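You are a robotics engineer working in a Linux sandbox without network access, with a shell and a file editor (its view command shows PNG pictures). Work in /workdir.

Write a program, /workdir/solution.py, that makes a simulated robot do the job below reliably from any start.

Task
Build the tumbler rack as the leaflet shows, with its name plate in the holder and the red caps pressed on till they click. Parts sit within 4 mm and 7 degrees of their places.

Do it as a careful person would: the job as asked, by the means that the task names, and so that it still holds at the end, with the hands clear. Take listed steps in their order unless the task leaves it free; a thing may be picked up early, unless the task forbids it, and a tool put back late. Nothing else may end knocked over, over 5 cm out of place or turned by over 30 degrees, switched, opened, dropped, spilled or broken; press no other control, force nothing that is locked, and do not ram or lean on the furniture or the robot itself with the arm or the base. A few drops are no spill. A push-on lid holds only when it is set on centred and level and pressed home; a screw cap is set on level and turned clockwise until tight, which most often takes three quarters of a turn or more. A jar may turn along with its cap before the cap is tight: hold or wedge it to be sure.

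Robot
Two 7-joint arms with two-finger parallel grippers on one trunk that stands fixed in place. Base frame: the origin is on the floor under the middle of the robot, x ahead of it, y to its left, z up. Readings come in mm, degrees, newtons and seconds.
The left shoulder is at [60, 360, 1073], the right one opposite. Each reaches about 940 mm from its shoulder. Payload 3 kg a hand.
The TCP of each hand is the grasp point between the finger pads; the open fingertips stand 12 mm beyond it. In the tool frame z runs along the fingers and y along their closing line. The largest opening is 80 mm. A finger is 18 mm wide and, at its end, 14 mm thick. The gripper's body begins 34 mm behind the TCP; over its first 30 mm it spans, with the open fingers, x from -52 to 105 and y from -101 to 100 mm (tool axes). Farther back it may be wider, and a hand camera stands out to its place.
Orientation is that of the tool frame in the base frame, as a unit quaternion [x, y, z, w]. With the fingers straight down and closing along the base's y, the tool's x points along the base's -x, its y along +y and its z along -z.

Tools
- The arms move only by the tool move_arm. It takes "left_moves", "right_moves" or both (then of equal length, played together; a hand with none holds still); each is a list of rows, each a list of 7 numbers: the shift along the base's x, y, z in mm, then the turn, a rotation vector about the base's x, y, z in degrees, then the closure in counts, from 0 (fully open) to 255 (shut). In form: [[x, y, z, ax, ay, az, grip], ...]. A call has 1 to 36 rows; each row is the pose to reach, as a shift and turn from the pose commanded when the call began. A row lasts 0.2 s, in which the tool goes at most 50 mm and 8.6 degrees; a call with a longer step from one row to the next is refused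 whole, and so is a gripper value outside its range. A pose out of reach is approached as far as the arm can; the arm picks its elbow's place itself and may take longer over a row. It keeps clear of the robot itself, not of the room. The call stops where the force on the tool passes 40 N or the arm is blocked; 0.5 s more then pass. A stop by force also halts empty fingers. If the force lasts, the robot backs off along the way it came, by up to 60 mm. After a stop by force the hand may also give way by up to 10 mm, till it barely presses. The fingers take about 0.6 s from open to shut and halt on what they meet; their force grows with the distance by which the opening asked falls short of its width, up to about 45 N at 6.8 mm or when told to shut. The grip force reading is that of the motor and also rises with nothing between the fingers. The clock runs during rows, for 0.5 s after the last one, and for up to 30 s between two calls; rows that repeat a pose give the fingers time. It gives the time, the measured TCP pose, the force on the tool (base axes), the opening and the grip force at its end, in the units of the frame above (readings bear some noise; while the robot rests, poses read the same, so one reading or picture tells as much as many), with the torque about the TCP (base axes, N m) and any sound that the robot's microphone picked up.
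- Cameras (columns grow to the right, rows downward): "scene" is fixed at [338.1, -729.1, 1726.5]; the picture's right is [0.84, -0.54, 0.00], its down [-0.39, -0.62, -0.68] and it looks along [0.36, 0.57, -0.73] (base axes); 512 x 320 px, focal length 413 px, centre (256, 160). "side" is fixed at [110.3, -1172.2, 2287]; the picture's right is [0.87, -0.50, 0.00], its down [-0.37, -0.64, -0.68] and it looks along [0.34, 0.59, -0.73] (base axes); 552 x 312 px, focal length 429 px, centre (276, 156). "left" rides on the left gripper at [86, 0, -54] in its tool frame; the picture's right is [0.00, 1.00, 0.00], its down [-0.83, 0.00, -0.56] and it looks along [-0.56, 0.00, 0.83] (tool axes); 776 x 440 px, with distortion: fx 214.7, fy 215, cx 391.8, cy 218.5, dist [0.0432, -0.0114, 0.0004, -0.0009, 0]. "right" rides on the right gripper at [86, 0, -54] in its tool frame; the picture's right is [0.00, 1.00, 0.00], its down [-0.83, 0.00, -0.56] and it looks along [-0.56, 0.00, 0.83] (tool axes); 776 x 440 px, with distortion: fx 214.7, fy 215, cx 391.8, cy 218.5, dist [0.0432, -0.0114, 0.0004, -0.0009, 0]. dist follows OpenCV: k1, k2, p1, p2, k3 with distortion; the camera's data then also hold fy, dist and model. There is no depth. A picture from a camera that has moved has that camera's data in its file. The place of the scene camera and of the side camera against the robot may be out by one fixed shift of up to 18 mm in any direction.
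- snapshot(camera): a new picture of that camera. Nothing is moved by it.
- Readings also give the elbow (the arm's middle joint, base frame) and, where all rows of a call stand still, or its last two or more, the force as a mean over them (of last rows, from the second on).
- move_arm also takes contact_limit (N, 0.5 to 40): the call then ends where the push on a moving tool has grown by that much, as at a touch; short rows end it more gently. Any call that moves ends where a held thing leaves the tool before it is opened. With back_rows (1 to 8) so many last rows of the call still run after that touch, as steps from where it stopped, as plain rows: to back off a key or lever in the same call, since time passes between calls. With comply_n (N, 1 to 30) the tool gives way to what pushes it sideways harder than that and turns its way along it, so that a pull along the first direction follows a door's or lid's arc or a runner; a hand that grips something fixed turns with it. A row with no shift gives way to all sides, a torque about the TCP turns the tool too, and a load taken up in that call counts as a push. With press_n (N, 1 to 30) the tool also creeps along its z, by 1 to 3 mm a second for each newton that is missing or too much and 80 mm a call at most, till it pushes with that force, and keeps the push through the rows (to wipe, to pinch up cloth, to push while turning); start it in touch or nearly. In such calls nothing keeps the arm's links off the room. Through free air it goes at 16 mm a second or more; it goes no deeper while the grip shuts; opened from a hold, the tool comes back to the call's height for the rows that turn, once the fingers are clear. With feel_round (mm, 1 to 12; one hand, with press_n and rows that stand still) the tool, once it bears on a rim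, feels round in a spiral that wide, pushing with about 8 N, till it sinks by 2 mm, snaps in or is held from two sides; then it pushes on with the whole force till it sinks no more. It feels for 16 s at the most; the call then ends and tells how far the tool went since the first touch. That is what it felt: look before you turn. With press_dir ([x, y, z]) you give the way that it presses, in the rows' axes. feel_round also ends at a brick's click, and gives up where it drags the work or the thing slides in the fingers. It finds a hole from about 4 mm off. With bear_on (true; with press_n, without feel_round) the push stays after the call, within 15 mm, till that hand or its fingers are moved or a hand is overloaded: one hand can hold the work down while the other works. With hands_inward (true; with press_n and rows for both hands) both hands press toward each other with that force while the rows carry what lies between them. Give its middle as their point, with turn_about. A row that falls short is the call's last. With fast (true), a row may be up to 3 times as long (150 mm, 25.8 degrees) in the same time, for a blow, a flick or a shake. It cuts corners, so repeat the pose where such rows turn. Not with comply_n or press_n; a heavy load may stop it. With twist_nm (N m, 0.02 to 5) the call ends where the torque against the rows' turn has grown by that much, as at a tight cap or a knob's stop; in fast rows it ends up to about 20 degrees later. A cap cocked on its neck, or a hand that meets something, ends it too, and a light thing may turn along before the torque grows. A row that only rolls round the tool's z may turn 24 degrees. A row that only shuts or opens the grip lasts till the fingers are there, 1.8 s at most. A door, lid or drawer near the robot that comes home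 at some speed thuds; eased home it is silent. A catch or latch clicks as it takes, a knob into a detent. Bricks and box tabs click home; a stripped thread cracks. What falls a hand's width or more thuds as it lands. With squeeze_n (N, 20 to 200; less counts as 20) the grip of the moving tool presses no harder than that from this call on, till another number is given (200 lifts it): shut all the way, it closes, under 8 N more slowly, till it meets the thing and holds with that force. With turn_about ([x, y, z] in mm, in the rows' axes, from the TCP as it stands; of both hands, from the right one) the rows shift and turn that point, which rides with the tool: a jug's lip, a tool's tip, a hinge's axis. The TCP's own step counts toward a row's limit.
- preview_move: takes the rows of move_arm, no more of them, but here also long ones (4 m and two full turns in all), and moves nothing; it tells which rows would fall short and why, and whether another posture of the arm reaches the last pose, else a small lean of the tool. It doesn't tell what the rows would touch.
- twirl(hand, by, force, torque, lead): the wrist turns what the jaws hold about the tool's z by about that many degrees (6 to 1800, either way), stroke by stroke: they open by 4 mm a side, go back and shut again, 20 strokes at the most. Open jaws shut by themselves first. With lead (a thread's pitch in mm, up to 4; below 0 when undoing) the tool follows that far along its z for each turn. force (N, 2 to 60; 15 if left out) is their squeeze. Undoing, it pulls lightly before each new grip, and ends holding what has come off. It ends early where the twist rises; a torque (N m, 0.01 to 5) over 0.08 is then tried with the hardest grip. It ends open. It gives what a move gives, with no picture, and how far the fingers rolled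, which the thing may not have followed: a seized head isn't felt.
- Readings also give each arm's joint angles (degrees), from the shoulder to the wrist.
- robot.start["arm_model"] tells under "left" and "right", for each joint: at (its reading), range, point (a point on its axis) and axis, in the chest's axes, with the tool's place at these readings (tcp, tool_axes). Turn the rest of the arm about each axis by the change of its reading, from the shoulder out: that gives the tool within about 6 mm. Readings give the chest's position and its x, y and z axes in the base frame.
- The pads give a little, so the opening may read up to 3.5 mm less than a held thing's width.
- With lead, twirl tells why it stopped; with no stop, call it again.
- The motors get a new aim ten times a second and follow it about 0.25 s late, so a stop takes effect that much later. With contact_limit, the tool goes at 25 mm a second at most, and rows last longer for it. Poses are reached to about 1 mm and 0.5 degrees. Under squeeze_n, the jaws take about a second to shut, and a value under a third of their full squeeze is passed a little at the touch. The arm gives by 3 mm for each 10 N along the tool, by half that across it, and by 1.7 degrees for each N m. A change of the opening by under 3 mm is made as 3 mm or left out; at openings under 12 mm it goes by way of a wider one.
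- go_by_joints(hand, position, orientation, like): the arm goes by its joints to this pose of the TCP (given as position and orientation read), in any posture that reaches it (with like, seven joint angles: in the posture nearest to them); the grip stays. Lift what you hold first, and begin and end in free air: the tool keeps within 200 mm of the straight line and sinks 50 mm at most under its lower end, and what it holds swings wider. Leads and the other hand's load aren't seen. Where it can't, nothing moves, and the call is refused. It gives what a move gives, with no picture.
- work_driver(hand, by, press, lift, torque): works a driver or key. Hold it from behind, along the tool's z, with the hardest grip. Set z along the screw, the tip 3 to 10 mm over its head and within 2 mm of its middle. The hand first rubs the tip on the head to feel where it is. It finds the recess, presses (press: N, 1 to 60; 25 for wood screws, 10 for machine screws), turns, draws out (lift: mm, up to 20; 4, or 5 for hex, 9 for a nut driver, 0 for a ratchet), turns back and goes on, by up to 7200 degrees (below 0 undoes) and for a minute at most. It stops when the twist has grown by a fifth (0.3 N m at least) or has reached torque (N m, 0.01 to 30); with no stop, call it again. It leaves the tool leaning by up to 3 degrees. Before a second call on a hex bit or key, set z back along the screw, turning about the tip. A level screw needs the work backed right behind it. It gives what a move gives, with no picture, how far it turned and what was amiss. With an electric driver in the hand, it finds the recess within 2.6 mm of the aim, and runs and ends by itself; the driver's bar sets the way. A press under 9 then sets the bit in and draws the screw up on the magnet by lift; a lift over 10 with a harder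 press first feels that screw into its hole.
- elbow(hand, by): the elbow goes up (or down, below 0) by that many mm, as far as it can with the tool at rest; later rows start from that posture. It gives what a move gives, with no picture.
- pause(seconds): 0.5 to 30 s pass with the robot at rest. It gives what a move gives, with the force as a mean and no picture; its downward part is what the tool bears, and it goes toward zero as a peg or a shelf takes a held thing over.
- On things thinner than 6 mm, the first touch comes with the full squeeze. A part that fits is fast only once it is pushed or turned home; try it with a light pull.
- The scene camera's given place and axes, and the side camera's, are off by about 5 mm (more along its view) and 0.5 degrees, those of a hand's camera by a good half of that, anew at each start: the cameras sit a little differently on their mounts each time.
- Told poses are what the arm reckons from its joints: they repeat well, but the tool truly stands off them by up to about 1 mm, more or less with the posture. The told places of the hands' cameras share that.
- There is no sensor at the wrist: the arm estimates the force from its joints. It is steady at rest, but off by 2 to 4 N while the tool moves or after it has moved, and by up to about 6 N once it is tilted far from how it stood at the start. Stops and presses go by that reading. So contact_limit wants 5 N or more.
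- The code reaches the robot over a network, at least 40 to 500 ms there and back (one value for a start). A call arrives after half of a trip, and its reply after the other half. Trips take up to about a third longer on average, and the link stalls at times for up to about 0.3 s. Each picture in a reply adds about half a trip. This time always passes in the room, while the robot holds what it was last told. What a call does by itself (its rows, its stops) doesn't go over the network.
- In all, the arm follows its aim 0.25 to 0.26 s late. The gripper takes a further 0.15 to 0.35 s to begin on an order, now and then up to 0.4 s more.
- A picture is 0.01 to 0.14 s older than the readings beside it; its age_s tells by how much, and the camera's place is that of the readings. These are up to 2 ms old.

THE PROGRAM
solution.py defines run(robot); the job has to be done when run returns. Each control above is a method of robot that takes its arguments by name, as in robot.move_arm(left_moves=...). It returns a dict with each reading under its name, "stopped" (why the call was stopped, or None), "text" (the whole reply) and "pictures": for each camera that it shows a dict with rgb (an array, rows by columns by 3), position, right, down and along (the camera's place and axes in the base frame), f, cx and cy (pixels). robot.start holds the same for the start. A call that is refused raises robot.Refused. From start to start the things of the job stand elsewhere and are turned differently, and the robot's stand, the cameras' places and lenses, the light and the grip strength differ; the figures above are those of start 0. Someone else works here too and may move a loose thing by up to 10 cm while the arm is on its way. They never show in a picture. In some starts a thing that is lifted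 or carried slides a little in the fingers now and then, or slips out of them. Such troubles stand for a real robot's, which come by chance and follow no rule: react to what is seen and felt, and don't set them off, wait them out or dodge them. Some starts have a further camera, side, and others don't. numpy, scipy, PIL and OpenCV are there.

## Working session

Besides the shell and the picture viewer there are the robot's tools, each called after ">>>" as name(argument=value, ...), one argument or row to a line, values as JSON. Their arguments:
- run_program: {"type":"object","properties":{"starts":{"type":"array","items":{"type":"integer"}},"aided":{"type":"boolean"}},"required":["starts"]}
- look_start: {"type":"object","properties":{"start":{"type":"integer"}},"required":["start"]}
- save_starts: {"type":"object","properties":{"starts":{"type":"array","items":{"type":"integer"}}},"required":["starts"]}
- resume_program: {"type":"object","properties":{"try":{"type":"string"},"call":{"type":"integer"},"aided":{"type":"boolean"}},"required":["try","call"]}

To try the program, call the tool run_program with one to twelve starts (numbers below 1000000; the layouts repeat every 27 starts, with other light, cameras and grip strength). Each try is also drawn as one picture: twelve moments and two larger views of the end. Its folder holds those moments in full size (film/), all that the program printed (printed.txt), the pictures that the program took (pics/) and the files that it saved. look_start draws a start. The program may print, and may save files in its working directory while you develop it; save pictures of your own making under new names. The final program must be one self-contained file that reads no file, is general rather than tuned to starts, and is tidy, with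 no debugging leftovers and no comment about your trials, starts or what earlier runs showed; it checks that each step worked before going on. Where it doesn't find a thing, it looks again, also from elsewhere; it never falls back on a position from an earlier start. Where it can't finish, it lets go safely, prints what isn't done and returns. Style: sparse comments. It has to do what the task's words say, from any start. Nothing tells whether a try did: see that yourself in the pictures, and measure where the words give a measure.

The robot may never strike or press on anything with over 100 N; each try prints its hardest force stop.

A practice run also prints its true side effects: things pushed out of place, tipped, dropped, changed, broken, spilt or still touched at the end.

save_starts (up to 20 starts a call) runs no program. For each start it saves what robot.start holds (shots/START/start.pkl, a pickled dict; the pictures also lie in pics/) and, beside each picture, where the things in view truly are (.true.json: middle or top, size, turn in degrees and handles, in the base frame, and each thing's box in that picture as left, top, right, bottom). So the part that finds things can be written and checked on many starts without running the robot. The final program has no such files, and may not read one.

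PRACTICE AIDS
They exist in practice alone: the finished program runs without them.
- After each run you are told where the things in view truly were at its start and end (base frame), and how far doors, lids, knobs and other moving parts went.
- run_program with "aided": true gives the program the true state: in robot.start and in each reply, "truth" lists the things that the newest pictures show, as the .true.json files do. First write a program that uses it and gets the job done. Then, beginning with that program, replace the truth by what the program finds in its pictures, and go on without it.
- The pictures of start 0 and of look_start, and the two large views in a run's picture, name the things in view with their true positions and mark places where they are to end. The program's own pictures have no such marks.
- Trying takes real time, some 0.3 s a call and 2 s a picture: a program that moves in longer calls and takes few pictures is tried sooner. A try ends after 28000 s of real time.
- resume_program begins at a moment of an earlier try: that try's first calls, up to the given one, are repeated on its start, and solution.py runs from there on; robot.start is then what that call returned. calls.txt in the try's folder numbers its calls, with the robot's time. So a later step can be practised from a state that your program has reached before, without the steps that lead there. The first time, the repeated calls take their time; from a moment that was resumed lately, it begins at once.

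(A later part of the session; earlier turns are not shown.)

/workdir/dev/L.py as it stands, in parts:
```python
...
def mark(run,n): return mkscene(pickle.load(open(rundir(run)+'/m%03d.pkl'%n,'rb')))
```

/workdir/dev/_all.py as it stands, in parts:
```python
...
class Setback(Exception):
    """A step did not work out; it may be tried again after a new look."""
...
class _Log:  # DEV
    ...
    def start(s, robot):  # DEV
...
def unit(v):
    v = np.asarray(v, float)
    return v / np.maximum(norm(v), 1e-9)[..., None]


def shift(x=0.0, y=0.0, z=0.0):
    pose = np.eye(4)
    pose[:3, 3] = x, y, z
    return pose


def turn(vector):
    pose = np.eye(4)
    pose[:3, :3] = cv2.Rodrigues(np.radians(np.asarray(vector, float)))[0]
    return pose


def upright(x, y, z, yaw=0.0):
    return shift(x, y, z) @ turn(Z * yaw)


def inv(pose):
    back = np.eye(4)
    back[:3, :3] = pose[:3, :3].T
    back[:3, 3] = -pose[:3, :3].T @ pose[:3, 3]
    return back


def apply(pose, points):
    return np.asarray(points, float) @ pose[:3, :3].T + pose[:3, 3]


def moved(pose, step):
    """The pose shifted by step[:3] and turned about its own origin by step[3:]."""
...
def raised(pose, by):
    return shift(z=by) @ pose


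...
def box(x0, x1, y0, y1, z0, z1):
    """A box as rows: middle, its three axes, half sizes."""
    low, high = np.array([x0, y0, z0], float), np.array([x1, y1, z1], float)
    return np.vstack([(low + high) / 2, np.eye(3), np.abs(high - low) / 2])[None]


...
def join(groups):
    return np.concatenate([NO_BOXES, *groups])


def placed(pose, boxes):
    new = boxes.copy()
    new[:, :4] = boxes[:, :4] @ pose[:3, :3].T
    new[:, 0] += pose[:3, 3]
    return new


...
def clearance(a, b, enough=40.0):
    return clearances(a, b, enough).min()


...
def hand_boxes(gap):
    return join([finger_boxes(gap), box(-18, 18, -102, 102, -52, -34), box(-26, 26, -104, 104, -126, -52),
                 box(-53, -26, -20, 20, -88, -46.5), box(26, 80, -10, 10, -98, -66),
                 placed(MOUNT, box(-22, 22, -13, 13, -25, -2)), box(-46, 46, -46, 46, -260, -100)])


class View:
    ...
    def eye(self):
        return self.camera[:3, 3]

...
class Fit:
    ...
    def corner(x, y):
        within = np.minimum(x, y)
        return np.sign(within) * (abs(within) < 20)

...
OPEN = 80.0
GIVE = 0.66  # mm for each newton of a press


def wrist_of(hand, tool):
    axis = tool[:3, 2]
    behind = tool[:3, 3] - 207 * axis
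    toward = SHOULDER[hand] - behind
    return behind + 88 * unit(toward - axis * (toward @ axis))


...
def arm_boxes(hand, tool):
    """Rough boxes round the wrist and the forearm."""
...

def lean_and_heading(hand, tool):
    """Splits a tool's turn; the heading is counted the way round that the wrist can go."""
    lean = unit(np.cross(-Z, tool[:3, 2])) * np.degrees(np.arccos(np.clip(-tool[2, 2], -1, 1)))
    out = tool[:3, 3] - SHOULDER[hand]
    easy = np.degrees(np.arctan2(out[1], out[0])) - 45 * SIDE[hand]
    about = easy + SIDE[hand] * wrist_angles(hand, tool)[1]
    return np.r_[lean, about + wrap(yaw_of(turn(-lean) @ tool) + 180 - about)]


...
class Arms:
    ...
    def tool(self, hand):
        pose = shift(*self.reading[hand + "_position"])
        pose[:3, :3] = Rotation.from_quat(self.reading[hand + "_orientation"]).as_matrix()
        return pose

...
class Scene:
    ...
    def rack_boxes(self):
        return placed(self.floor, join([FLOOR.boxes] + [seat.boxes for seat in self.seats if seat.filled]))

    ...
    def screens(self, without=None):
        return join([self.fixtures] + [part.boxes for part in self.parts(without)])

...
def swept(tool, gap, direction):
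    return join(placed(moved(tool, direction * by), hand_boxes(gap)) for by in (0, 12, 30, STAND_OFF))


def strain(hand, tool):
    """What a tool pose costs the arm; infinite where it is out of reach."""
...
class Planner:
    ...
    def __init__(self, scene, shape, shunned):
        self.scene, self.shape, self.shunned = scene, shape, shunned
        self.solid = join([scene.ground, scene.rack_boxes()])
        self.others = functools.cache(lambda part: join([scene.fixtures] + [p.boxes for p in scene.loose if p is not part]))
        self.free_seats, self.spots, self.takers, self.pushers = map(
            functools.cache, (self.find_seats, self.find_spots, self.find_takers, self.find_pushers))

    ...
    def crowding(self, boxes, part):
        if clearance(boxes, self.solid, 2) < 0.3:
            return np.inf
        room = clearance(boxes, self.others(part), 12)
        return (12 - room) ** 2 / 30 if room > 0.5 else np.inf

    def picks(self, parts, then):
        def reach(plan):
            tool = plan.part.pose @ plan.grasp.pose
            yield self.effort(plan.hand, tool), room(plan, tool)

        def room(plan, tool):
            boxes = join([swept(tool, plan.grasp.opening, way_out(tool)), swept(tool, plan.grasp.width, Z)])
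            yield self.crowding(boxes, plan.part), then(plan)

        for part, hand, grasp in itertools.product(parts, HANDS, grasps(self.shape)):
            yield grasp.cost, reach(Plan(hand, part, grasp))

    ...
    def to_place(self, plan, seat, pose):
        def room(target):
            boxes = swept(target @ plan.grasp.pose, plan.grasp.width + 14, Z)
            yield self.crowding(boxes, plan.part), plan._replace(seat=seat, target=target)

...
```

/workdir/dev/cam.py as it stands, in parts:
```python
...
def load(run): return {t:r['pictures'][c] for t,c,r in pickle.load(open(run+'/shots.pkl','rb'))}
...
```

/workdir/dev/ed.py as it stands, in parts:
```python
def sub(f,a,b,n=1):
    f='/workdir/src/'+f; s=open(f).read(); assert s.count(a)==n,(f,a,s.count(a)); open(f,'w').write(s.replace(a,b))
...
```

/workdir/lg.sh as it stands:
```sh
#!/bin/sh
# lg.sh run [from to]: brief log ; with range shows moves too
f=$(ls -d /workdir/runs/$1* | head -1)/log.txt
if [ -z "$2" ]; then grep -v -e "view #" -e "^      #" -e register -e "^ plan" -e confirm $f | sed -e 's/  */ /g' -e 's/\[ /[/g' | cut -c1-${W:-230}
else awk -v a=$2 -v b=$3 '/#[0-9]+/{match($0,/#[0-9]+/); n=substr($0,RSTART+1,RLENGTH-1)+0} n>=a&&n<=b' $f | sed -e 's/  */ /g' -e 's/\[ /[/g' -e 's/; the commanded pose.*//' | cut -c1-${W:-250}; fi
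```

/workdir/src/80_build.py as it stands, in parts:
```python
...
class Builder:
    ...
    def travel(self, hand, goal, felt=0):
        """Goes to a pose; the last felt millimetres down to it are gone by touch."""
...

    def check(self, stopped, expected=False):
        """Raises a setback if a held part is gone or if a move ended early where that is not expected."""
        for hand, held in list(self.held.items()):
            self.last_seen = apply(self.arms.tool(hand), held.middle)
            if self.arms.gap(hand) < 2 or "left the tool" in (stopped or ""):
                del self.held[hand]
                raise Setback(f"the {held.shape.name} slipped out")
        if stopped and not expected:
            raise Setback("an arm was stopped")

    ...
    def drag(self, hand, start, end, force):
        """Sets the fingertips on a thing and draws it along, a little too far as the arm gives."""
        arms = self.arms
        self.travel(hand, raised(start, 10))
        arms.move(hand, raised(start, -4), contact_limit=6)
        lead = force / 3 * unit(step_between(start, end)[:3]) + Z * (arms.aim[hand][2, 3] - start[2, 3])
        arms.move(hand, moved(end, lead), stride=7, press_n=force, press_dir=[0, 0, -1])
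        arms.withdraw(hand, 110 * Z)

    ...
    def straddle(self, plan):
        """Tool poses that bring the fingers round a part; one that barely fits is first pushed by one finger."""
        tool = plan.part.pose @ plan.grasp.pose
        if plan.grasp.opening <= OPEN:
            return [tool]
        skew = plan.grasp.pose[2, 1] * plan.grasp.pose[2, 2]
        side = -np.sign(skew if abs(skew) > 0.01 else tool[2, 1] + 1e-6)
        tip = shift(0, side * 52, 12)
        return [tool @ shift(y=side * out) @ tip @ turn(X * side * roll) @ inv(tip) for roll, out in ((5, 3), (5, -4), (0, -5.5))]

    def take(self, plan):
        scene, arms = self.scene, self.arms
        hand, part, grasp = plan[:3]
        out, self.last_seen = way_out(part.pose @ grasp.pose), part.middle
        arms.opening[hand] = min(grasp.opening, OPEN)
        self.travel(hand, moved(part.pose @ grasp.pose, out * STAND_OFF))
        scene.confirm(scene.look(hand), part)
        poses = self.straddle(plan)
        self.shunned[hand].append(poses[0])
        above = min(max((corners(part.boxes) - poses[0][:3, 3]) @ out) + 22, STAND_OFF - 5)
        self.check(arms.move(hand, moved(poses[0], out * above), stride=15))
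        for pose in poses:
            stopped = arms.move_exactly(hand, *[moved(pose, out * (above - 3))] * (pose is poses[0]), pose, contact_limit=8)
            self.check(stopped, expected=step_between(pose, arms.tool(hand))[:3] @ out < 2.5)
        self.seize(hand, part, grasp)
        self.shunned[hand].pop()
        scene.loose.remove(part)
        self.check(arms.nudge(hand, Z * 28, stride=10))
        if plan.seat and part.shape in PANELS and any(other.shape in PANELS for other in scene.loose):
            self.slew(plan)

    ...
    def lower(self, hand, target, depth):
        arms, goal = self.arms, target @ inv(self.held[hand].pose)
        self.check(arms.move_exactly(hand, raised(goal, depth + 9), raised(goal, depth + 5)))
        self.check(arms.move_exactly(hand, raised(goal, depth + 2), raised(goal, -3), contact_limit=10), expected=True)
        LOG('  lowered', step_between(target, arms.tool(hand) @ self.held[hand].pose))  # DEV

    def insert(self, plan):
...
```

View /workdir/runs/027_start73/film.png

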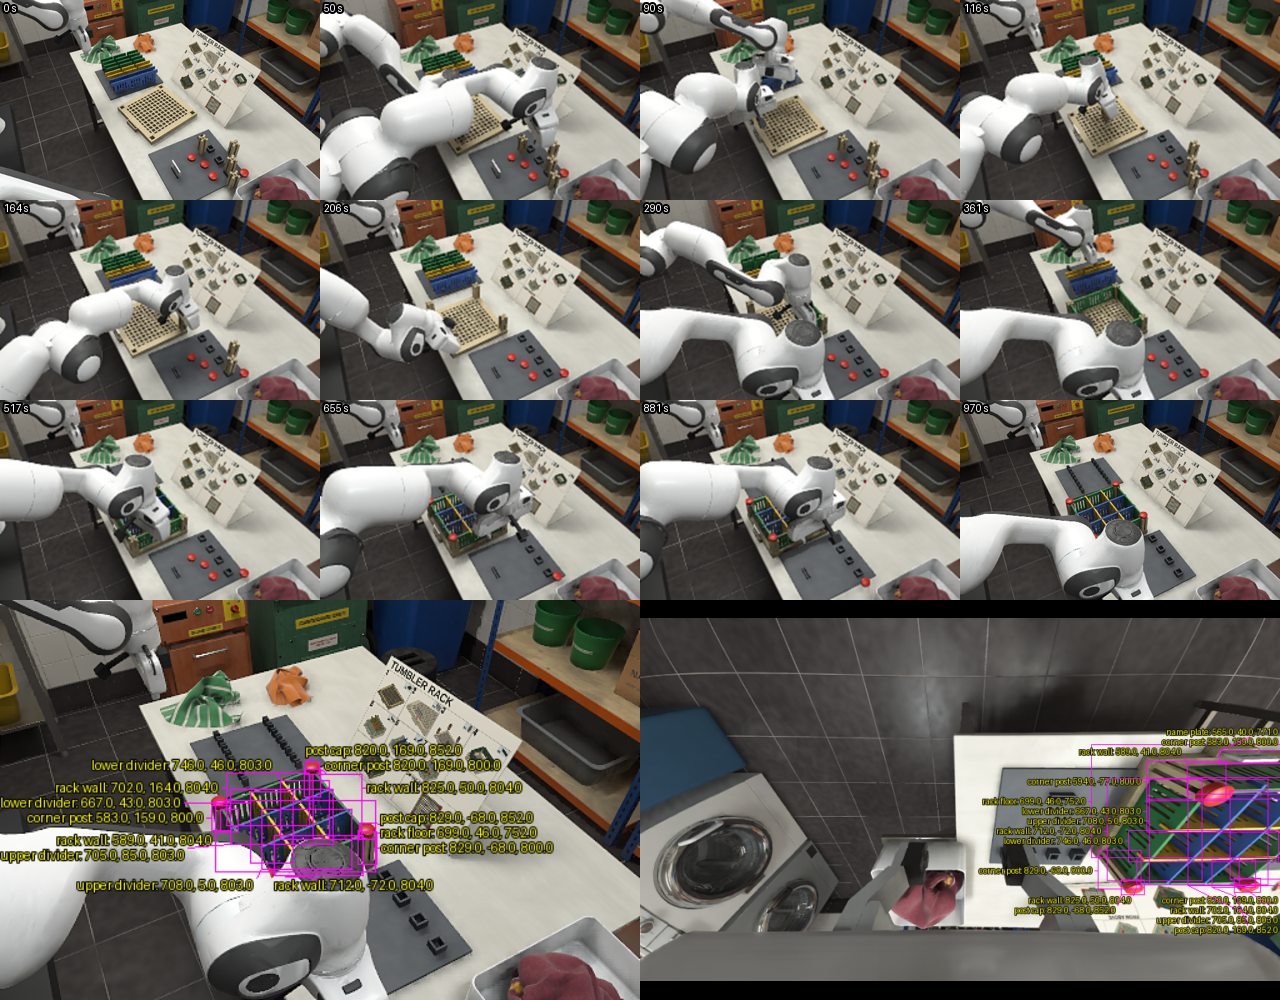

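```bash
cd /workdir; grep -n -i "force on\|40 N\|blocked" runs/027_start73/log.txt | sed -e 's/  */ /g' | cut -c1-420 | head; for s in 74 77 86 64; do echo == $s; grep -n -B7 -A3 SETBACK runs/027_start$s/log.txt | sed -e 's/  */ /g' -e 's/\[ /[/g' -e 's/np.float64//g' | cut -c1-300; done
```

```text
43: #16 t47 l 1 [744.4 79.8 772. ] [ 0. -0. 11.] err [ 0.5 -0.2 4.3 -0. 0. 0.4] F [-0.6 -0.1 0.6] M [-0.02, -0.1, -0.06] gap 68.00 q [23 57 0 75 0 48 33] {'contact_limit': 6} stopped in row 1 (left hand): the force on the tool changed by as much as was asked; the commanded pose now lies on the row's line, as far along as the tool got
53: #23 t57 l 1 [679. 47.7 772. ] [ 0. -0. 5.] err [ 0.4 -0.1 4.4 -0.1 0.1 -0. ] F [ 0. -0.7 0.5] M [0.26, -0.14, 0.08] gap 68.00 q [26 49 1 90 -1 41 32] {'contact_limit': 6} stopped in row 1 (left hand): the force on the tool changed by as much as was asked; the commanded pose now lies on the row's line, as far along as the tool got
80: #44 t87 r 2 [564.2 39.9 782.9] [-0. -0. 93.] err [0.9 0.4 3.8 0.1 0.1 0.1] F [ 0.2 -0.8 0.2] M [0.11, 0.0, -0.01] gap 4.40 q [ 10 46 30 103 -34 41 -33] {'contact_limit': 10} stopped in row 2 (right hand): the force on the tool changed by as much as was asked; the commanded pose now lies on the row's line, as far along as the tool got
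524: #364 t604 r 2 [594.1 -77.9 854.2] [-1. 2. 32.] err [ 0.6 -0.2 5.4 -0.1 -0.2 0.3] F [-1.7 0.7 0.3] M [0.11, -0.31, -0.03] gap 32.40 q [ 31 27 -4 114 2 41 -6] {'contact_limit': 10} stopped in row 2 (right hand): the force on the tool changed by as much as was asked; the commanded pose now lies on the row's line, as far along as the tool got
533: #371 t619 r 1 [ 933.9 -365.8 776.7] [-19. -33. 105.] err [-0.7 -0.6 5.5 -0.1 -0.1 -0.6] F [ 0.5 0. -1.5] M [-0.03, -0.12, -0.05] gap 0.00 q [ 5 79 -9 44 -28 28 -78] {'contact_limit': 6} stopped in row 1 (right hand): the force on the tool changed by as much as was asked; the commanded pose now lies on the row's line, as far along as the tool got
549: #383 t658 r 1 [ 900.8 -368. 776.1] [-15. -27. 90.] err [ 0.7 -0.1 5.6 0.1 -0.1 0.2] F [-2.2 -1.2 -1.5] M [0.1, -0.3, 0.12] gap 0.00 q [ 7 69 -11 61 -17 25 -71] {'contact_limit': 6} stopped in row 1 (right hand): the force on the tool changed by as much as was asked; the commanded pose now lies on the row's line, as far along as the tool got
565: #395 t703 r 1 [ 891.1 -378.7 774.8] [-12. -21. 105.] err [-0.2 -0.2 4.8 0. 0. -0.1] F [-1. -0.8 -1.1] M [0.15, -0.24, 0.24] gap 0.00 q [ 5 68 -8 60 -10 32 -94] {'contact_limit': 6} stopped in row 1 (right hand): the force on the tool changed by as much as was asked; the commanded pose now lies on the row's line, as far along as the tool got
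566: #396 t705 r 4 [ 868.7 -378.7 779.6] [-12. -21. 105.] err [10.3 -1.6 -1.8 -0.3 -0.4 -0.1] F [-2.1 -0.6 -3. ] M [-0.17, -0.3, 0.02] gap 0.00 q [ 5 66 -8 66 -11 28 -93] {'press_n': 7, 'press_dir': [0, 0, -1]} stopped in row 4 (right hand): the force on the tool passed its limit at 40 N (the readings are from after the stop); the commanded pose is now the measured one
581: #407 t746 r 1 [ 882.3 -379.5 775. ] [-15. -27. 90.] err [ 0.1 0.3 5.6 0.1 0.1 -0.2] F [-3.1 1. -0.9] M [-0.3, -0.29, 0.31] gap 0.00 q [ 10 65 -15 70 -13 20 -72] {'contact_limit': 6} stopped in row 1 (right hand): the force on the tool changed by as much as was asked; the commanded pose now lies on the row's line, as far along as the tool got
597: #419 t792 r 1 [ 880.3 -378.8 775.1] [-15. -27. 105.] err [ 0.2 -0. 3.8 -0.1 0.1 -0. ] F [-3.1 0.1 -1.5] M [-0.06, -0.38, 0.08] gap 0.00 q [ 8 65 -13 70 -16 20 -86] {'contact_limit': 6} stopped in row 1 (right hand): the force on the tool changed by as much as was asked; the commanded pose now lies on the row's line, as far along as the tool got
== 74
624- found post cap [905.8 -284. 748. ] yaw 1.4 tilt 0.1 0.92 102 0.97 0
625-PLAN post cap right 218.02 from [905.8 -284. 748. ] yaw 1.4 tilt 0.1 to [816.2 166.2 844. ] yaw 31.3 tilt 0.0 seat grasp [-6.5 0. 17.9] (34, 44) [1. -52. 0. 181.] [27. -44. 0. 211.] 46.29 5.17
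626- #442 t859 r 16 [899.3 -284.2 821. ] [1. -52. 181.] err [0.1 0.2 0.9 0. -0. 0. ] F [0.7 2.9 0.5] M gap 44.10 q [11 66 -12 75 -13 -13 -155] 
627- view #443 right
628- confirm post cap 0.93 32 1.00 [0.1 0.2 -0.1 -0. -0. 0. ]
629- #444 t861 r 3 [899.4 -284. 783.9] [1. -52. 181.] err [-0.1 0.3 -0.1 0. -0. -0. ] F [1.2 -0.1 2.7] M gap 44.10 q [12 72 -13 70 -13 -14 -154] 
630- #445 t862 r 2 [899.4 -284. 765.8] [1. -52. 181.] err [4.9 1.6 15.8 0.2 -0.9 0. ] F [0.9 1.6 1.2] M [0.07, 0.34, -0.23] gap 44.10 q [12 74 -14 68 -13 -14 -153] {'contact_limit': 8} the right forearm leant on something, up to 42 N | hardest press of base, trunk or arm so far: 37 N | stopped in ro
631:SETBACK an arm was stopped 
632- #446 t863 r 1 [904.3 -282.4 781.6] [1. -53. 181.] err [0.3 0.3 0.7 0. -0.3 -0. ] F [1.1 2.5 0.7] M gap 57.00 q [12 74 -14 68 -13 -14 -153] the right forearm leant on something, up to 13 N | hardest press of base, trunk or arm so far: 37 N
633- #447 t865 r 4 [904.6 -282.3 847.3] [1. -53. 181.] err [-1.1 -0.9 -2.6 -0. 0.3 0. ] F [0.6 2. 0.2] M gap 57.00 q [11 64 -13 76 -16 -13 -152] the right forearm leant on something, up to 13 N | hardest press of base, trunk or arm so far: 37 N
634-MARK 447 2556 s real
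== 77
70- plan name plate right 0.28 from [684.4 -385.8 775.6] yaw 89.8 tilt 0.1 to [562.8 -47.4 746. ] yaw 89.8 tilt 0.0 seat grasp [0.3 0. 42.4] (4, 80.0) [-0. 0. 0. 90.] [-0. 0. 0. 90.] 179.87 208.94
71- #37 t77 r 16 [562.8 -47.1 828.4] [-0. 0. 90.] err [-0.5 -0. 0.3 0. 0.1 0.1] F [1.2 -1.6 0.2] M gap 4.50 q [-7 37 39 116 -36 40 -34] 
72- #38 t78 r 1 [562.8 -47.1 818.4] [-0. 0. 90.] err [0.4 -0.1 -0.3 -0. -0. 0.1] F [0.8 -1.3 0.3] M [0.23, 0.16, -0.13] gap 4.50 q [-7 38 39 116 -38 40 -33] {'contact_limit': 9} 
73- #40 t82 l 13 [379.7 1.7 850.7] [-8. -29. -15.] err [-0.4 -0.3 0.4 0.1 -0. -0.1] F [0.3 -0.9 0.2] M gap 80.10 q [-9 20 54 143 -100 28 118] 
74- view #41 left
75- view #42 right
76- register left 0.46 0.52 342 [-3.4 0.3 1.3 -0.1 0. 0. ]
77:SETBACK the rack is not seen 
78- #43 t84 r 2 [562.7 -47. 853.4] [-0. 0. 90.] err [-0.6 -0.5 -0.6 -0. 0. 0. ] F [-0.4 0.5 0.8] M gap 4.50 q [-9 34 42 116 -34 42 -35] 
79- view #44 right
80- still 0.74 slid 0.80
== 86
494- #341 t571 r 2 [580.5 118.9 854.1] [-1. -0. 90.] err [0.8 0.6 3.9 0.3 -0. -0.2] F [2.2 -0.9 8.9] M [0.06, 0.31, 0.13] gap 32.60 q [51 43 -11 87 8 51 -51] {'contact_limit': 10} 
495- lowered [0.8 0.6 0.8 0.3 -0. -0.2]
496- #342 t574 r 8 [581.3 119.5 858. ] [-1. -0. 90.] err [1. 1.9 -1.4 0.4 -0.4 0. ] F [-5.2 -4.3 29.3] M [0.09, 0.1, 0.14] gap 32.60 q [51 44 -10 87 8 51 -51] {'press_n': 30.0, 'press_dir': [0, 0, -1]} heard: snap
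497- pressed [1.9 2.6 -0.6 0.7 -0.4 -0.2] True
498- #343 t576 r 1 [582.3 121.4 856.6] [-1. -0. 90.] err [0. -0.1 0.1 -0. 0. -0. ] F [1.1 -0.3 1.3] M gap 45.60 q [51 44 -10 87 8 51 -51] 
499- #344 t577 r 2 [581.7 121.3 941.5] [-1. -0. 90.] err [-1.6 -2.6 -17.3 -0.6 0.4 -0. ] F [1.9 -1.4 -1.3] M gap 45.60 q [51 38 -10 86 6 58 -50] 
500-MARK 344 1840 s real
501:SETBACK no way is found to bring the next post cap to its place 
502-MARK 344 1841 s real
503- #345 t581 r 17 [540. -430. 1010.] [0. -0. -0.] err [0. 0.1 0.2 0.2 -0.2 -0.1] F [-1.3 -1.4 -0.1] M gap 45.60 q [33 -8 -41 136 -7 51 -3] 
504- #346 t584 l 8 [600. 180. 997.] [-0. -0. -20.] err [0.4 -0.7 -0.1 -0.1 0.1 0.2] F [-1. -0.6 -0.7] M gap 80.00 q [14 8 5 119 -1 52 -1] 
== 64
493- confirm post cap 0.86 32 0.99 [-1.3 0.4 -0.3 0.2 0. -0. ]
494- #335 t535 r 3 [776. -490.9 776.1] [0. 0. 93.] err [-0.3 -1.1 1. -0.1 -0.1 -0.2] F [0.2 0. -0.7] M gap 52.40 q [-9 54 -2 79 3 46 -105] 
495- #336 t537 r 2 [776. -490.9 753.9] [0. 0. 93.] err [0.2 0.5 -0.3 -0.2 -0. -0.2] F [0.1 -0.6 -1. ] M [0.09, -0.02, -0.07] gap 52.40 q [-9 57 -2 78 2 45 -105] {'contact_limit': 8} 
496- #337 t539 r 1 [776.1 -490.8 753.8] [0. 0. 93.] err [-0.1 0.6 -0.6 0.2 0.5 -0.1] F [0. 0. -0.6] M gap 32.40 q [-9 58 -2 77 2 46 -105] 
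497- #338 t540 r 3 [776.1 -490.6 781.6] [0. 0. 93.] err [0. 0.4 -0.4 0.1 0.3 -0.1] F [2.8 -0.1 -1.5] M gap 32.40 q [-9 54 -2 79 2 48 -105] 
498- plan post cap right 0.42 from [776. -490.9 768. ] yaw 3.4 tilt 0.5 to [583.9 119.7 844. ] yaw -0.7 tilt 0.0 seat grasp [0. 0.7 13.2] (32, 80.0) [0. 0. -0. 93.] [0. -0. 0. 89.] 72.02 96.78
499- #340 t544 r 32 [584. 120.4 888.2] [0. -0. 89.] err [121. -348.1 -97. -0. -0. 2.1] F [1.3 0.1 -0.3] M gap 0.00 q [12 42 -1 101 1 37 -81] stopped in row 13 (right hand): the held thing left the tool; the commanded pose is now the measured one
500:SETBACK the post cap slipped out 
501- #341 t545 r 1 [705. -227.7 791.2] [0. 0. 91.] err [0. 0.1 0.4 0. 0. 0. ] F [1.3 0.5 -0.5] M gap 13.00 q [12 42 -1 101 1 37 -81] 
502- #342 t546 r 4 [705. -227.6 856.6] [0. 0. 91.] err [0.1 -0.5 -1.1 0. 0. -0. ] F [1. 0.1 -0.8] M gap 13.00 q [12 35 -1 102 1 43 -80] 
503-MARK 342 1589 s real
```

```bash
cd /workdir && grep -l "leant" runs/*/log.txt; grep -h "leant" runs/*/log.txt | sed -e 's/  */ /g' -e 's/\[ /[/g' | cut -c1-260 | head -20; python - <<'E'
import pickle, numpy as np
np.set_printoptions(suppress=True, precision=1)
s=pickle.load(open('shots/20/start.pkl','rb'))
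m=s['arm_model']['right']
print(type(m)); 
for k,v in (m.items() if isinstance(m,dict) else enumerate(m)): print(k,v)
E
cat dev/L.py; ls runs/027_start74/film
```

```text
runs/023_start52/log.txt
runs/027_start74/log.txt
 #298 t467 r 2 [774.8 -242. 765. ] [1. -45. 182.] err [-0.5 0.5 0.8 0.1 -0.1 -0.1] F [-1. -0.4 -0.1] gap 52.10 q [19 56 -8 104 11 -24 -176] {'contact_limit': 8} the right forearm leant on something, up to 5 N
 #445 t862 r 2 [899.4 -284. 765.8] [1. -52. 181.] err [4.9 1.6 15.8 0.2 -0.9 0. ] F [0.9 1.6 1.2] M [0.07, 0.34, -0.23] gap 44.10 q [12 74 -14 68 -13 -14 -153] {'contact_limit': 8} the right forearm leant on something, up to 42 N | hardest press of base, trunk
 #446 t863 r 1 [904.3 -282.4 781.6] [1. -53. 181.] err [0.3 0.3 0.7 0. -0.3 -0. ] F [1.1 2.5 0.7] M gap 57.00 q [12 74 -14 68 -13 -14 -153] the right forearm leant on something, up to 13 N | hardest press of base, trunk or arm so far: 37 N
 #447 t865 r 4 [904.6 -282.3 847.3] [1. -53. 181.] err [-1.1 -0.9 -2.6 -0. 0.3 0. ] F [0.6 2. 0.2] M gap 57.00 q [11 64 -13 76 -16 -13 -152] the right forearm leant on something, up to 13 N | hardest press of base, trunk or arm so far: 37 N
<class 'dict'>
at [15.71, -5.53, 5.27, 126.67, 0.59, 58.83, 20.69]
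range [[-164.0, 164.0], [-99.0, 99.0], [-164.0, 164.0], [6.0, 174.0], [-164.0, 164.0], [-33.0, 179.0], [-209.0, 119.0]]
point [[60.0, -360.0, 0.0], [60.0, -360.0, 0.0], [30.7, -368.2, 314.5], [107.4, -338.8, 322.4], [454.5, -207.1, 194.3], [454.5, -207.1, 194.3], [536.8, -176.1, 87.3]]
axis [[0.0, 0.0, 1.0], [-0.2707, 0.9627, 0.0], [-0.0927, -0.0261, 0.9954], [-0.3576, 0.9338, -0.0089], [0.8007, 0.3017, -0.5175], [-0.3527, 0.9358, -0.0001], [0.0, -0.0001, -1.0]]
slides [False, False, False, False, False, False, False]
tcp [536.8, -176.1, -12.7]
tool_axes [[-1.0, 0.0007, 0.0], [0.0007, 1.0, -0.0001], [0.0, -0.0001, -1.0]]
import glob,pickle,os,time,sys,json
from PIL import Image, ImageDraw
_src=''.join(open(f).read() for f in sorted(glob.glob('/workdir/src/[0-9]*.py')))
open('/workdir/dev/_all.py','w').write(_src)
from _all import *
np.set_printoptions(suppress=True,precision=2,linewidth=200)
from cam import load,stack
def told(p):
    T=np.eye(4); T[:3,:3]=Rotation.from_matrix(np.c_[p['right'],p['down'],p['along']]).as_matrix(); T[:3,3]=p['position']; return T
def toolp(p):
    T=np.eye(4); T[:3,:3]=Rotation.from_quat(p['quat']).as_matrix(); T[:3,3]=p['tcp']; return T
def draw(view,items,s=2,crop=None,screens=NO_BOXES,flip=True):
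    im=Image.fromarray(view.picture['rgb']); im=im.resize((int(im.width*s),int(im.height*s)),Image.BICUBIC); d=ImageDraw.Draw(im)
    for sh,pose in items:
        i=visible_edges(view,sh,pose,screens)
        if not len(i): continue
        t=Trace(view,sh,pose,i,2); m,st=t.misses(pose)
        for (u,v),mm in zip((t.pixels+.5)*s,m): d.rectangle([u-1,v-1,u,v],fill=(0,255,255) if abs(mm)<.8 else (255,0,255))
    if crop is not None: im=im.crop([int(c*s) for c in crop])
    return im.rotate(180) if flip and view.rgb.shape[1]==776 else im
def pic(view):
    p=dict(view.picture); p['position']=view.eye; p['right'],p['down'],p['along']=view.camera[:3,:3].T; return p
def rel(a,b): return step_between(np.eye(4),inv(a)@b)

def dl(run,pat='*'):
    return [dict(pickle.load(open(f,'rb')),file=os.path.basename(f)) for f in sorted(glob.glob('/workdir/runs/%s/d*_%s.pkl'%(run,pat)))]
def truth(s):
    out={}
    for f in glob.glob('/workdir/shots/%d/pics/*.true.json'%s):
        for t in json.load(open(f))['things']: out[(t['name'],tuple(t['centre']) if 'centre' in t else tuple(t.get('top',())))]=t
    return list(out.values())
def grid(ims,out,cols=2,labels=None):
    W=max(i.width for i in ims);H=max(i.height for i in ims)
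    M=Image.new('RGB',(W*cols,H*((len(ims)+cols-1)//cols)))
    for k,i in enumerate(ims):
        i=i.copy()
        if labels: ImageDraw.Draw(i).text((4,2),str(labels[k]),fill=(255,255,0),font_size=18,stroke_width=2,stroke_fill=(0,0,0))
        M.paste(i,((k%cols)*W,(k//cols)*H))
    M.save(out)
def img(d,s=1):
    im=Image.fromarray(d['picture']['rgb']).rotate(180); return im.resize((int(im.width*s),int(im.height*s)),Image.LANCZOS) if s!=1 else im
SURV=[0,4,9,11,13,16,17,18,19,21,23,24]
def mkview(d,mount=None):
    return View(d['picture'],d['tool']@mount if mount is not None else told(d['picture']),join([placed(d['tool'],grown(hand_boxes(d['gap'])[:8],3)),d['other']]))
SHAPES={s.name:s for s in (POST,WALL,LOWER,UPPER,PLATE,CAP)}
def rundir(run): return sorted(glob.glob('/workdir/runs/%s*'%run))[0]
def vlist(run): return sorted(int(os.path.basename(f)[1:-4]) for f in glob.glob(rundir(run)+'/v*.pkl'))
def vw(run,n):
    d=pickle.load(open(rundir(run)+'/v%03d.pkl'%n,'rb'))
    pics=sorted((f for f in glob.glob(rundir(run)+'/pics/*.png')),key=lambda f:int(os.path.basename(f).split('_')[0]))
    vs=vlist(run); f=pics[len(pics)-len(vs)+vs.index(n)]; assert d['hand'] in f
    v=View(dict(d['picture'],rgb=np.array(Image.open(f).convert('RGB'))),d['camera'],d['screens']); v.hand,v.tool,v.gap,v.state,v.n=d['hand'],d['tool'],d['gap'],d['state'],n
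    return v
def mkscene(state,arms=None):
    sc=Scene(arms); LOG.restore(sc,state); return sc
def mark(run,n): return mkscene(pickle.load(open(rundir(run)+'/m%03d.pkl'%n,'rb')))
00_0s.png
01_61s.png
02_91s.png
03_130s.png
04_167s.png
05_236s.png
06_300s.png
07_411s.png
08_511s.png
09_703s.png
10_825s.png
11_973s.png
```

```bash
cd /workdir && cat > dev/fk.py <<'E'
from L import *
def fk(hand,q,s=20):
    st=pickle.load(open('/workdir/shots/%d/start.pkl'%s,'rb')); m=st['arm_model'][hand]
    P=np.array(m['point']+[m['tcp']],float); A=np.array(m['axis'],float)
    for j in range(7):
        R=Rotation.from_rotvec(A[j]*np.radians(q[j]-m['at'][j])).as_matrix()
        P[j+1:]=(P[j+1:]-P[j])@R.T+P[j]; A[j+1:]=A[j+1:]@R.T
    return P+[0,0,1073],A
if __name__=='__main__':
  for run,n,q in (('023_start52',291,[19,56,-8,104,11,-24,-176]),('027_start74',447,[12,74,-14,68,-13,-14,-153])):
    P,A=fk('right',q); print(P[3:],A[4:]); sc=mark(run,n); print('floor',sc.floor[:3,3],'mat',sc.mats['right'][:3,3],'corner',sc.corner[:3,3])
E
cd dev && python fk.py; cd ..; ./lg.sh 027_start74 445 456; grep -A3 "#445" runs/027_start74/log.txt | cut -c200-800
```

```text
[[ 354.63 -270.73 1181.9 ]
 [ 567.84 -255.09  852.46]
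 [ 567.84 -255.09  852.46]
 [ 705.38 -245.66  839.24]
 [ 776.27 -243.86  768.73]] [[ 0.36 -0.02 -0.93]
 [-0.07  1.   -0.05]
 [ 0.71  0.02 -0.71]]
floor [708.96  -5.8  740.  ] mat [ 774.93 -334.95  740.01] corner [ 544.   -546.95  740.  ]
[[ 382.82 -311.82 1083.09]
 [ 691.35 -326.65  840.56]
 [ 691.35 -326.65  840.56]
 [ 822.7  -282.8   837.42]
 [ 901.97 -280.63  776.5 ]] [[ 0.64 -0.09 -0.76]
 [-0.3   0.88 -0.36]
 [ 0.79  0.02 -0.61]]
floor [700.84  45.67 740.  ] mat [ 774.39 -235.38  740.03] corner [ 542.   -447.38  740.  ]
 #445 t862 r 2 [899.4 -284. 765.8] [1. -52. 181.] err [4.9 1.6 15.8 0.2 -0.9 0. ] F [0.9 1.6 1.2] M [0.07, 0.34, -0.23] gap 44.10 q [12 74 -14 68 -13 -14 -153] {'contact_limit': 8} the right forearm leant on something, up to 42 N | hardest press of b
SETBACK an arm was stopped 
 #446 t863 r 1 [904.3 -282.4 781.6] [1. -53. 181.] err [0.3 0.3 0.7 0. -0.3 -0. ] F [1.1 2.5 0.7] M gap 57.00 q [12 74 -14 68 -13 -14 -153] the right forearm leant on something, up to 13 N | hardest press of base, trunk or arm so far: 37 N
 #447 t865 r 4 [904.6 -282.3 847.3] [1. -53. 181.] err [-1.1 -0.9 -2.6 -0. 0.3 0. ] F [0.6 2. 0.2] M gap 57.00 q [11 64 -13 76 -16 -13 -152] the right forearm leant on something, up to 13 N | hardest press of base, trunk or arm so far: 37 N
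MARK 447 2556 s real
PLAN post cap right 223.92 from [905.9 -283.8 747.9] yaw 1.5 tilt 0.1 to [660.8 -144.3 748. ] yaw 61.3 tilt 0.0 SPOT grasp [0. 0. 16.6] (34, 52) [1. -28. 0. 1.] [25. -13. 0. 61.] 24.52 210.83
 #450 t893 r 20 [905.3 -283.7 826.5] [1. -34. 45.] err [0.3 0.1 -1.1 0.2 0.2 -0.1] F [0. 1.4 1.3] M gap 52.10 q [21 66 -22 66 37 18 -59] hardest press of base, trunk or arm so far: 37 N
 #451 t896 r 9 [905.9 -283.8 819.5] [1. -28. 1.] err [-0.3 0. -0.4 -0. -0.3 -0. ] F [0.2 1.7 0.8] M gap 52.10 q [25 71 -32 61 45 30 -16] hardest press of base, trunk or arm so far: 37 N
 view #452 right
 confirm post cap 0.70 30 0.90 [4.6 0.5 -0.4 -0. -0. 0.1]
 #453 t897 r 3 [910.5 -283.3 783.5] [1. -28. 2.] err [-0. 0. 0.6 0. -0.4 -0.2] F [0.4 1. 0.6] M gap 52.10 q [23 76 -31 54 45 29 -14] hardest press of base, trunk or arm so far: 37 N
 #454 t899 r 2 [910.5 -283.3 764.1] [1. -28. 2.] err [-0. -0.1 -0.4 0.1 0.1 0.4] F [1.4 2.1 0.8] M [-0.03, 0.14, -0.08] gap 52.10 q [22 80 -30 51 44 29 -14] {'contact_limit': 8} hardest press of base, trunk or arm so far: 37 N
 #455 t901 r 1 [910.5 -283.3 764. ] [1. -28. 2.] err [-0. -0.3 -0.4 -0.2 0.2 0.2] F [0.6 0.6 0.7] M gap 32.70 q [22 80 -30 51 44 30 -14] hardest press of base, trunk or arm so far: 37 N
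 #456 t902 r 3 [910.5 -283.4 791.9] [1. -28. 2.] err [-0.4 -0.3 -0.9 -0.1 0.1 0.1] F [-0.6 1.9 -0.5] M gap 32.70 q [23 75 -31 55 44 30 -14] hardest press of base, trunk or arm so far: 37 N
 plan post cap right 20.17 from [910.1 -283.7 774.9] yaw 1.6 tilt 0.1 to [660.8 -144.3 748. ] yaw 61.3 tilt 0.0 SPOT grasp [-0. -0. 16.1] (33, 80.0) [1. -28. 0. 2.] [24. -13. 0. 62.] 25.97 210.24
: 8} the right forearm leant on something, up to 42 N | hardest press of base, trunk or arm so far: 37 N | stopped in row 2 (right hand): the arm was blocked (forearm on something outside); the commanded pose is now the measured one

ng, up to 13 N | hardest press of base, trunk or arm so far: 37 N
ng, up to 13 N | hardest press of base, trunk or arm so far: 37 N
```

```bash
cd /workdir/dev && cat > t40.py <<'E'
from L import *
import fk as FK
st=pickle.load(open('/workdir/shots/20/start.pkl','rb'))
def fk(hand,q):
    m=st['arm_model'][hand]
    P=np.array(m['point']+[m['tcp']],float); A=np.array(m['axis']+m['tool_axes'],float)
    for j in range(7):
        R=Rotation.from_rotvec(A[j]*np.radians(q[j]-m['at'][j])).as_matrix()
        P[j+1:]=(P[j+1:]-P[j])@R.T+P[j]; A[j+1:]=A[j+1:]@R.T
    P=P+[0,0,1073]; T=np.eye(4); T[:3,:3]=A[7:].T; T[:3,3]=P[-1]
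    return P,A,T
def bulge(tool,wrist):
    axis=tool[:3,2]; behind=tool[:3,3]-207*axis; out=unit(behind-wrist)
    F=np.eye(4); F[:3,:3]=np.c_[-out,np.cross(out,axis),axis]; F[:3,3]=wrist
    return placed(F,join(placed(turn(Y*a),box(-43,43,-50,128,-18,18)) for a in (0,45,90,135)))
if __name__=='__main__':
  for d in sorted(sum([glob.glob('/workdir/runs/%s_*'%r) for r in sys.argv[1:]],[])):
    run=os.path.basename(d); sc=None; out=[]
    for l in open(d+'/log.txt'):
        m=re.match(r'MARK (\d+)',l)
        if m: sc=mark(run,int(m[1])); things=join([sc.ground,sc.screens()])
        m=re.match(r'\s+#(\d+) t\d+ ([lr]) \d+ \[(.*?)\] \[(.*?)\].* q \[(.*?)\]',l)
        if m and sc:
            hand={'l':'left','r':'right'}[m[2]]; q=np.array(m[5].split(),float); P,A,T=fk(hand,q)
            c=clearance(bulge(T,P[4]),things,80); e=clearance(bulge(T,wrist_of(hand,T)),things,80)
            if min(c,e)<25: out.append('%s%s c%.0f e%.0f a%.0f %s%s'%(m[2],m[1],c,e,clearance(arm_boxes(hand,T),things,80),np.array(m[4].split(),float).astype(int).tolist(),' LEANT' if 'leant' in l else ''))
    print(run,'; '.join(out))
E
python t40.py 022 023 026 027
```

```text
022_start32 r326 c17 e16 a45 [15, -44, 199]; r327 c2 e0 a35 [15, -45, 199]; r328 c2 e0 a35 [15, -46, 199]
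022_start48 
023_start39 l548 c41 e3 a56 [-90, -1, -59]; l549 c12 e-25 a20 [-90, -1, -59]; l550 c12 e-25 a20 [-90, -1, -59]; l551 c36 e-19 a30 [-90, -1, -59]; l552 c34 e-21 a28 [-90, -1, -59]; l553 c49 e-17 a32 [-90, -1, -59]; l555 c48 e-17 a33 [-90, -1, -59]; l556 c52 e-19 a31 [-90, -1, -59]
023_start52 r295 c11 e23 a78 [1, -45, 182]; r297 c-5 e14 a60 [1, -45, 182]; r298 c-6 e12 a50 [1, -45, 182] LEANT; r299 c-6 e12 a50 [1, -45, 182]; r300 c-4 e13 a64 [1, -45, 182]; r308 c30 e24 a34 [20, -42, 206]
023_start53 r296 c18 e15 a48 [12, -42, 196]; r297 c8 e4 a39 [12, -43, 196]; r298 c8 e4 a39 [12, -44, 196]
023_start59 
026_start0 
026_start13 
026_start3 
026_start7 
027_start55 r307 c27 e23 a58 [11, -42, 195]; r308 c9 e5 a40 [11, -42, 195]; r309 c20 e16 a51 [12, -43, 195]
027_start60 r289 c13 e5 a56 [1, -45, 181]; r291 c2 e-8 a43 [1, -45, 181]; r292 c-2 e-14 a33 [1, -45, 181]; r293 c7 e-4 a42 [1, -45, 181]; r294 c4 e-9 a43 [1, -45, 181]; r299 c24 e25 a55 [14, -43, 198]; r300 c24 e25 a56 [14, -43, 198]; r301 c12 e14 a44 [14, -43, 198]; r302 c4 e6 a37 [15, -44, 198]
027_start64 r301 c79 e21 a49 [-28, -35, 141]; r304 c80 e22 a49 [-28, -35, 141]; r311 c21 e16 a53 [11, -43, 195]; r312 c21 e16 a53 [12, -44, 194]
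027_start66 r401 c33 e23 a60 [-19, -33, 105]; r464 c18 e14 a21 [28, -43, 213]; r465 c7 e5 a16 [29, -44, 213]; r466 c2 e-1 a10 [30, -45, 213]
027_start73 r453 c20 e35 a53 [1, -28, 2]; r454 c20 e35 a53 [1, -28, 2]; l463 c13 e13 a-18 [2, -40, -178]; l464 c13 e13 a-18 [2, -40, -178]
027_start74 r444 c5 e26 a21 [1, -52, 181]; r445 c-5 e14 a11 [1, -52, 181] LEANT; r446 c-5 e14 a11 [1, -53, 181] LEANT; r479 c43 e20 a36 [27, -45, 211]; r480 c25 e1 a19 [27, -45, 211]; r481 c13 e0 a18 [27, -45, 211]; r482 c8 e-4 a13 [28, -46, 211]
027_start77 r310 c48 e24 a69 [8, -27, 16]; r311 c48 e24 a69 [8, -27, 16]
027_start86 r305 c27 e25 a58 [11, -44, 195]; r306 c12 e7 a41 [11, -44, 195]; r307 c7 e2 a40 [11, -44, 195]; r308 c1 e-1 a33 [12, -45, 195]
```

```bash
cd /workdir && cp -r src /tmp/src_v4 && cat dev/ed.py && cat dev/t33.py dev/drops.py && cat > /tmp/e.py <<'E'
import sys; sys.path.insert(0,'/workdir/dev')
from ed import *
sub(A,'''GIVE = 0.66  # mm for each newton of a press
''','''GIVE = 0.66  # mm for each newton of a press
WRIST = join(placed(shift(88) @ turn(Y * angle), box(-43, 43, -50, 128, -18, 18)) for angle in (0, 45, 90, 135))
''')
sub(A,'''def lean_and_heading(hand, tool):''','''def wrist_boxes(hand, tool, last_joint=None):
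    """The forearm's end, which stands out to one side; the last joint's angle is estimated unless given."""
    x, y, _ = apply(inv(tool), wrist_of(hand, tool))
    return placed(tool @ upright(0, 0, -207, np.degrees(np.arctan2(y, x)) if last_joint is None else -last_joint), WRIST)


def lean_and_heading(hand, tool):''')
sub(P,'''        self.solid = join([scene.ground, scene.rack_boxes()])
''','''        self.solid, self.things = join([scene.ground, scene.rack_boxes()]), join([scene.ground, scene.screens()])
''')
sub(P,'''    def picks(self, parts, then):''','''    def cramp(self, hand, *tools):
        """The cost of bringing the forearm near to things."""
        room = clearance(join(wrist_boxes(hand, tool) for tool in tools), self.things, 28)
        return 28 - room if room > 4 else np.inf

    def picks(self, parts, then):''')
sub(P,'''            yield self.crowding(boxes, plan.part), then(plan)''','''            yield self.crowding(boxes, plan.part) + self.cramp(plan.hand, tool), then(plan)''')
sub(P,'''            boxes = swept(target @ plan.grasp.pose, plan.grasp.width + 14, Z)
            yield self.crowding(boxes, plan.part), plan._replace(seat=seat, target=target)''','''            tool = target @ plan.grasp.pose
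            cost = self.crowding(swept(tool, plan.grasp.width + 14, Z), plan.part) + self.cramp(plan.hand, tool)
            yield cost, plan._replace(seat=seat, target=target)''')
sub(P,'''            tool = plan.part.pose @ plan.grasp.pose
            if strain(plan.hand, moved(tool, steps[-1])) < np.inf:
                yield self.crowding(join(placed(moved(tool, by), hand_boxes(0)) for by in steps), plan.part), plan''','''            tools = [moved(plan.part.pose @ plan.grasp.pose, by) for by in steps]
            if strain(plan.hand, tools[-1]) < np.inf:
                boxes = join(placed(tool, hand_boxes(0)) for tool in tools)
                yield self.crowding(boxes, plan.part) + self.cramp(plan.hand, *tools) / 3, plan''')
sub(B,'''    def check(self, stopped, expected=False):''','''    def mind_forearm(self, hand, *poses):
        """Gives up nearby poses at which the forearm, turned as it is now, would touch something."""
        last_joint = self.arms.reading[hand + "_joint angles"][6]
        boxes = join(wrist_boxes(hand, pose, last_joint) for pose in poses)
        if clearance(boxes, join([self.scene.ground, self.scene.screens()])) < 3:
            self.shunned[hand] += poses[:1] * 3
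            raise Setback(f"the {hand} forearm has no room")

    def check(self, stopped, expected=False):''')
sub(B,'''        self.travel(hand, raised(start, 10))
''','''        self.travel(hand, raised(start, 10))
        self.mind_forearm(hand, start, end)
''')
sub(B,'''        poses = self.straddle(plan)
''','''        poses = self.straddle(plan)
        self.mind_forearm(hand, *poses)
''')
sub(B,'''        arms, goal = self.arms, target @ inv(self.held[hand].pose)
''','''        arms, goal = self.arms, target @ inv(self.held[hand].pose)
        self.mind_forearm(hand, goal)
''')
E
python /tmp/e.py
```

```text
def sub(f,a,b,n=1):
    f='/workdir/src/'+f; s=open(f).read(); assert s.count(a)==n,(f,a,s.count(a)); open(f,'w').write(s.replace(a,b))
def between(f,a,b,new):
    f='/workdir/src/'+f; s=open(f).read(); assert s.count(a)==1,(a,s.count(a)); i=s.index(a); j=s.index(b,i) if b else len(s); open(f,'w').write(s[:i]+new+s[j:])
H,D,G,SH,V,F,A,S,P,B='00_head.py 01_dev.py 10_geom.py 20_shapes.py 30_view.py 40_find.py 50_arms.py 60_scene.py 70_plan.py 80_build.py'.split()
from t12 import *
for s in [int(a) for a in sys.argv[1:]]:
    try: sc=mk(s)
    except Exception as e: print(s,e); continue
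    sc.floor=sc.work_place()
    for q in sc.seats[:-1]: q.filled=True
    caps=sc.at_hand(CAP)
    for c in caps:
        if c.middle[0]<900 and tilt_of(c.pose)<5: continue
        sc.loose=[c]; t=time.time(); P=Planner(sc,CAP,NO)
        h=P.hardship([c])
        if h<6: continue
        cost,p=cheapest(P.openings())
        o='L%d %s t%.0f hard %.1f'%(s,c.middle[:2].round(),tilt_of(c.pose),h)
        if p: T=c.pose@p.grasp.pose; o+=' %s %s r%.0f clr %.1f'%('PICK%s'%p.grasp.pose[:3,3] if p.grasp.width else 'SHOVE to %s'%(p.target[:2,3]-c.pose[:2,3]).round(),lean_and_heading(p.hand,T)[[0,1,3]].round(),spare_reach(p.hand,T),clearance(placed(T,hand_boxes(p.grasp.opening)),P.others(c)))
        print(o,'%.0fs'%(time.time()-t),flush=True)


_cfg = __import__('json').load(open('/workdir/cfg.json'))
_travel, _persist = Builder.travel, Builder.persist
_done, _rng = set(), []
def _dropping(self, hand, goal, felt=0):
    if not _rng: _rng.append(np.random.default_rng(int(self.arms.reading['time_s'] * 10) + _cfg.get('seed', 0)))
    held = self.held.get(hand)
    key = held and (held.shape.name, len(self.scene.open_seats(held.shape)))
    if held and felt and key not in _done and key[1] in _cfg['drop'].get(key[0], []):
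        _done.add(key)
        rows = self.route(hand, raised(goal, felt))[0]
        k = max(1, int(len(rows) * _rng[0].uniform(*_cfg.get('share', (0.15, 0.7)))))
        arms = self.arms
        shut = arms.rows(hand, rows[:k + 3]); arms.opening[hand] = arms.gap(hand) + 14
        both = shut[:k] + arms.rows(hand, rows[:k + 3])[k:]
        arms.call('move_arm', **{hand + '_moves': both[:36]}); arms.aim[hand] = arms.tool(hand)
        LOG('DROP', key, k, len(rows), arms.tool(hand) @ held.pose)
        self.check('left the tool')
    _travel(self, hand, goal, felt)
Builder.travel = _dropping
STEPS = [s for s in STEPS if s.name not in _cfg.get('skip', [])]
PATIENCE = 2
def _short(self, action, rounds): _persist(self, action, min(rounds, 14))
Builder.persist = _short
```

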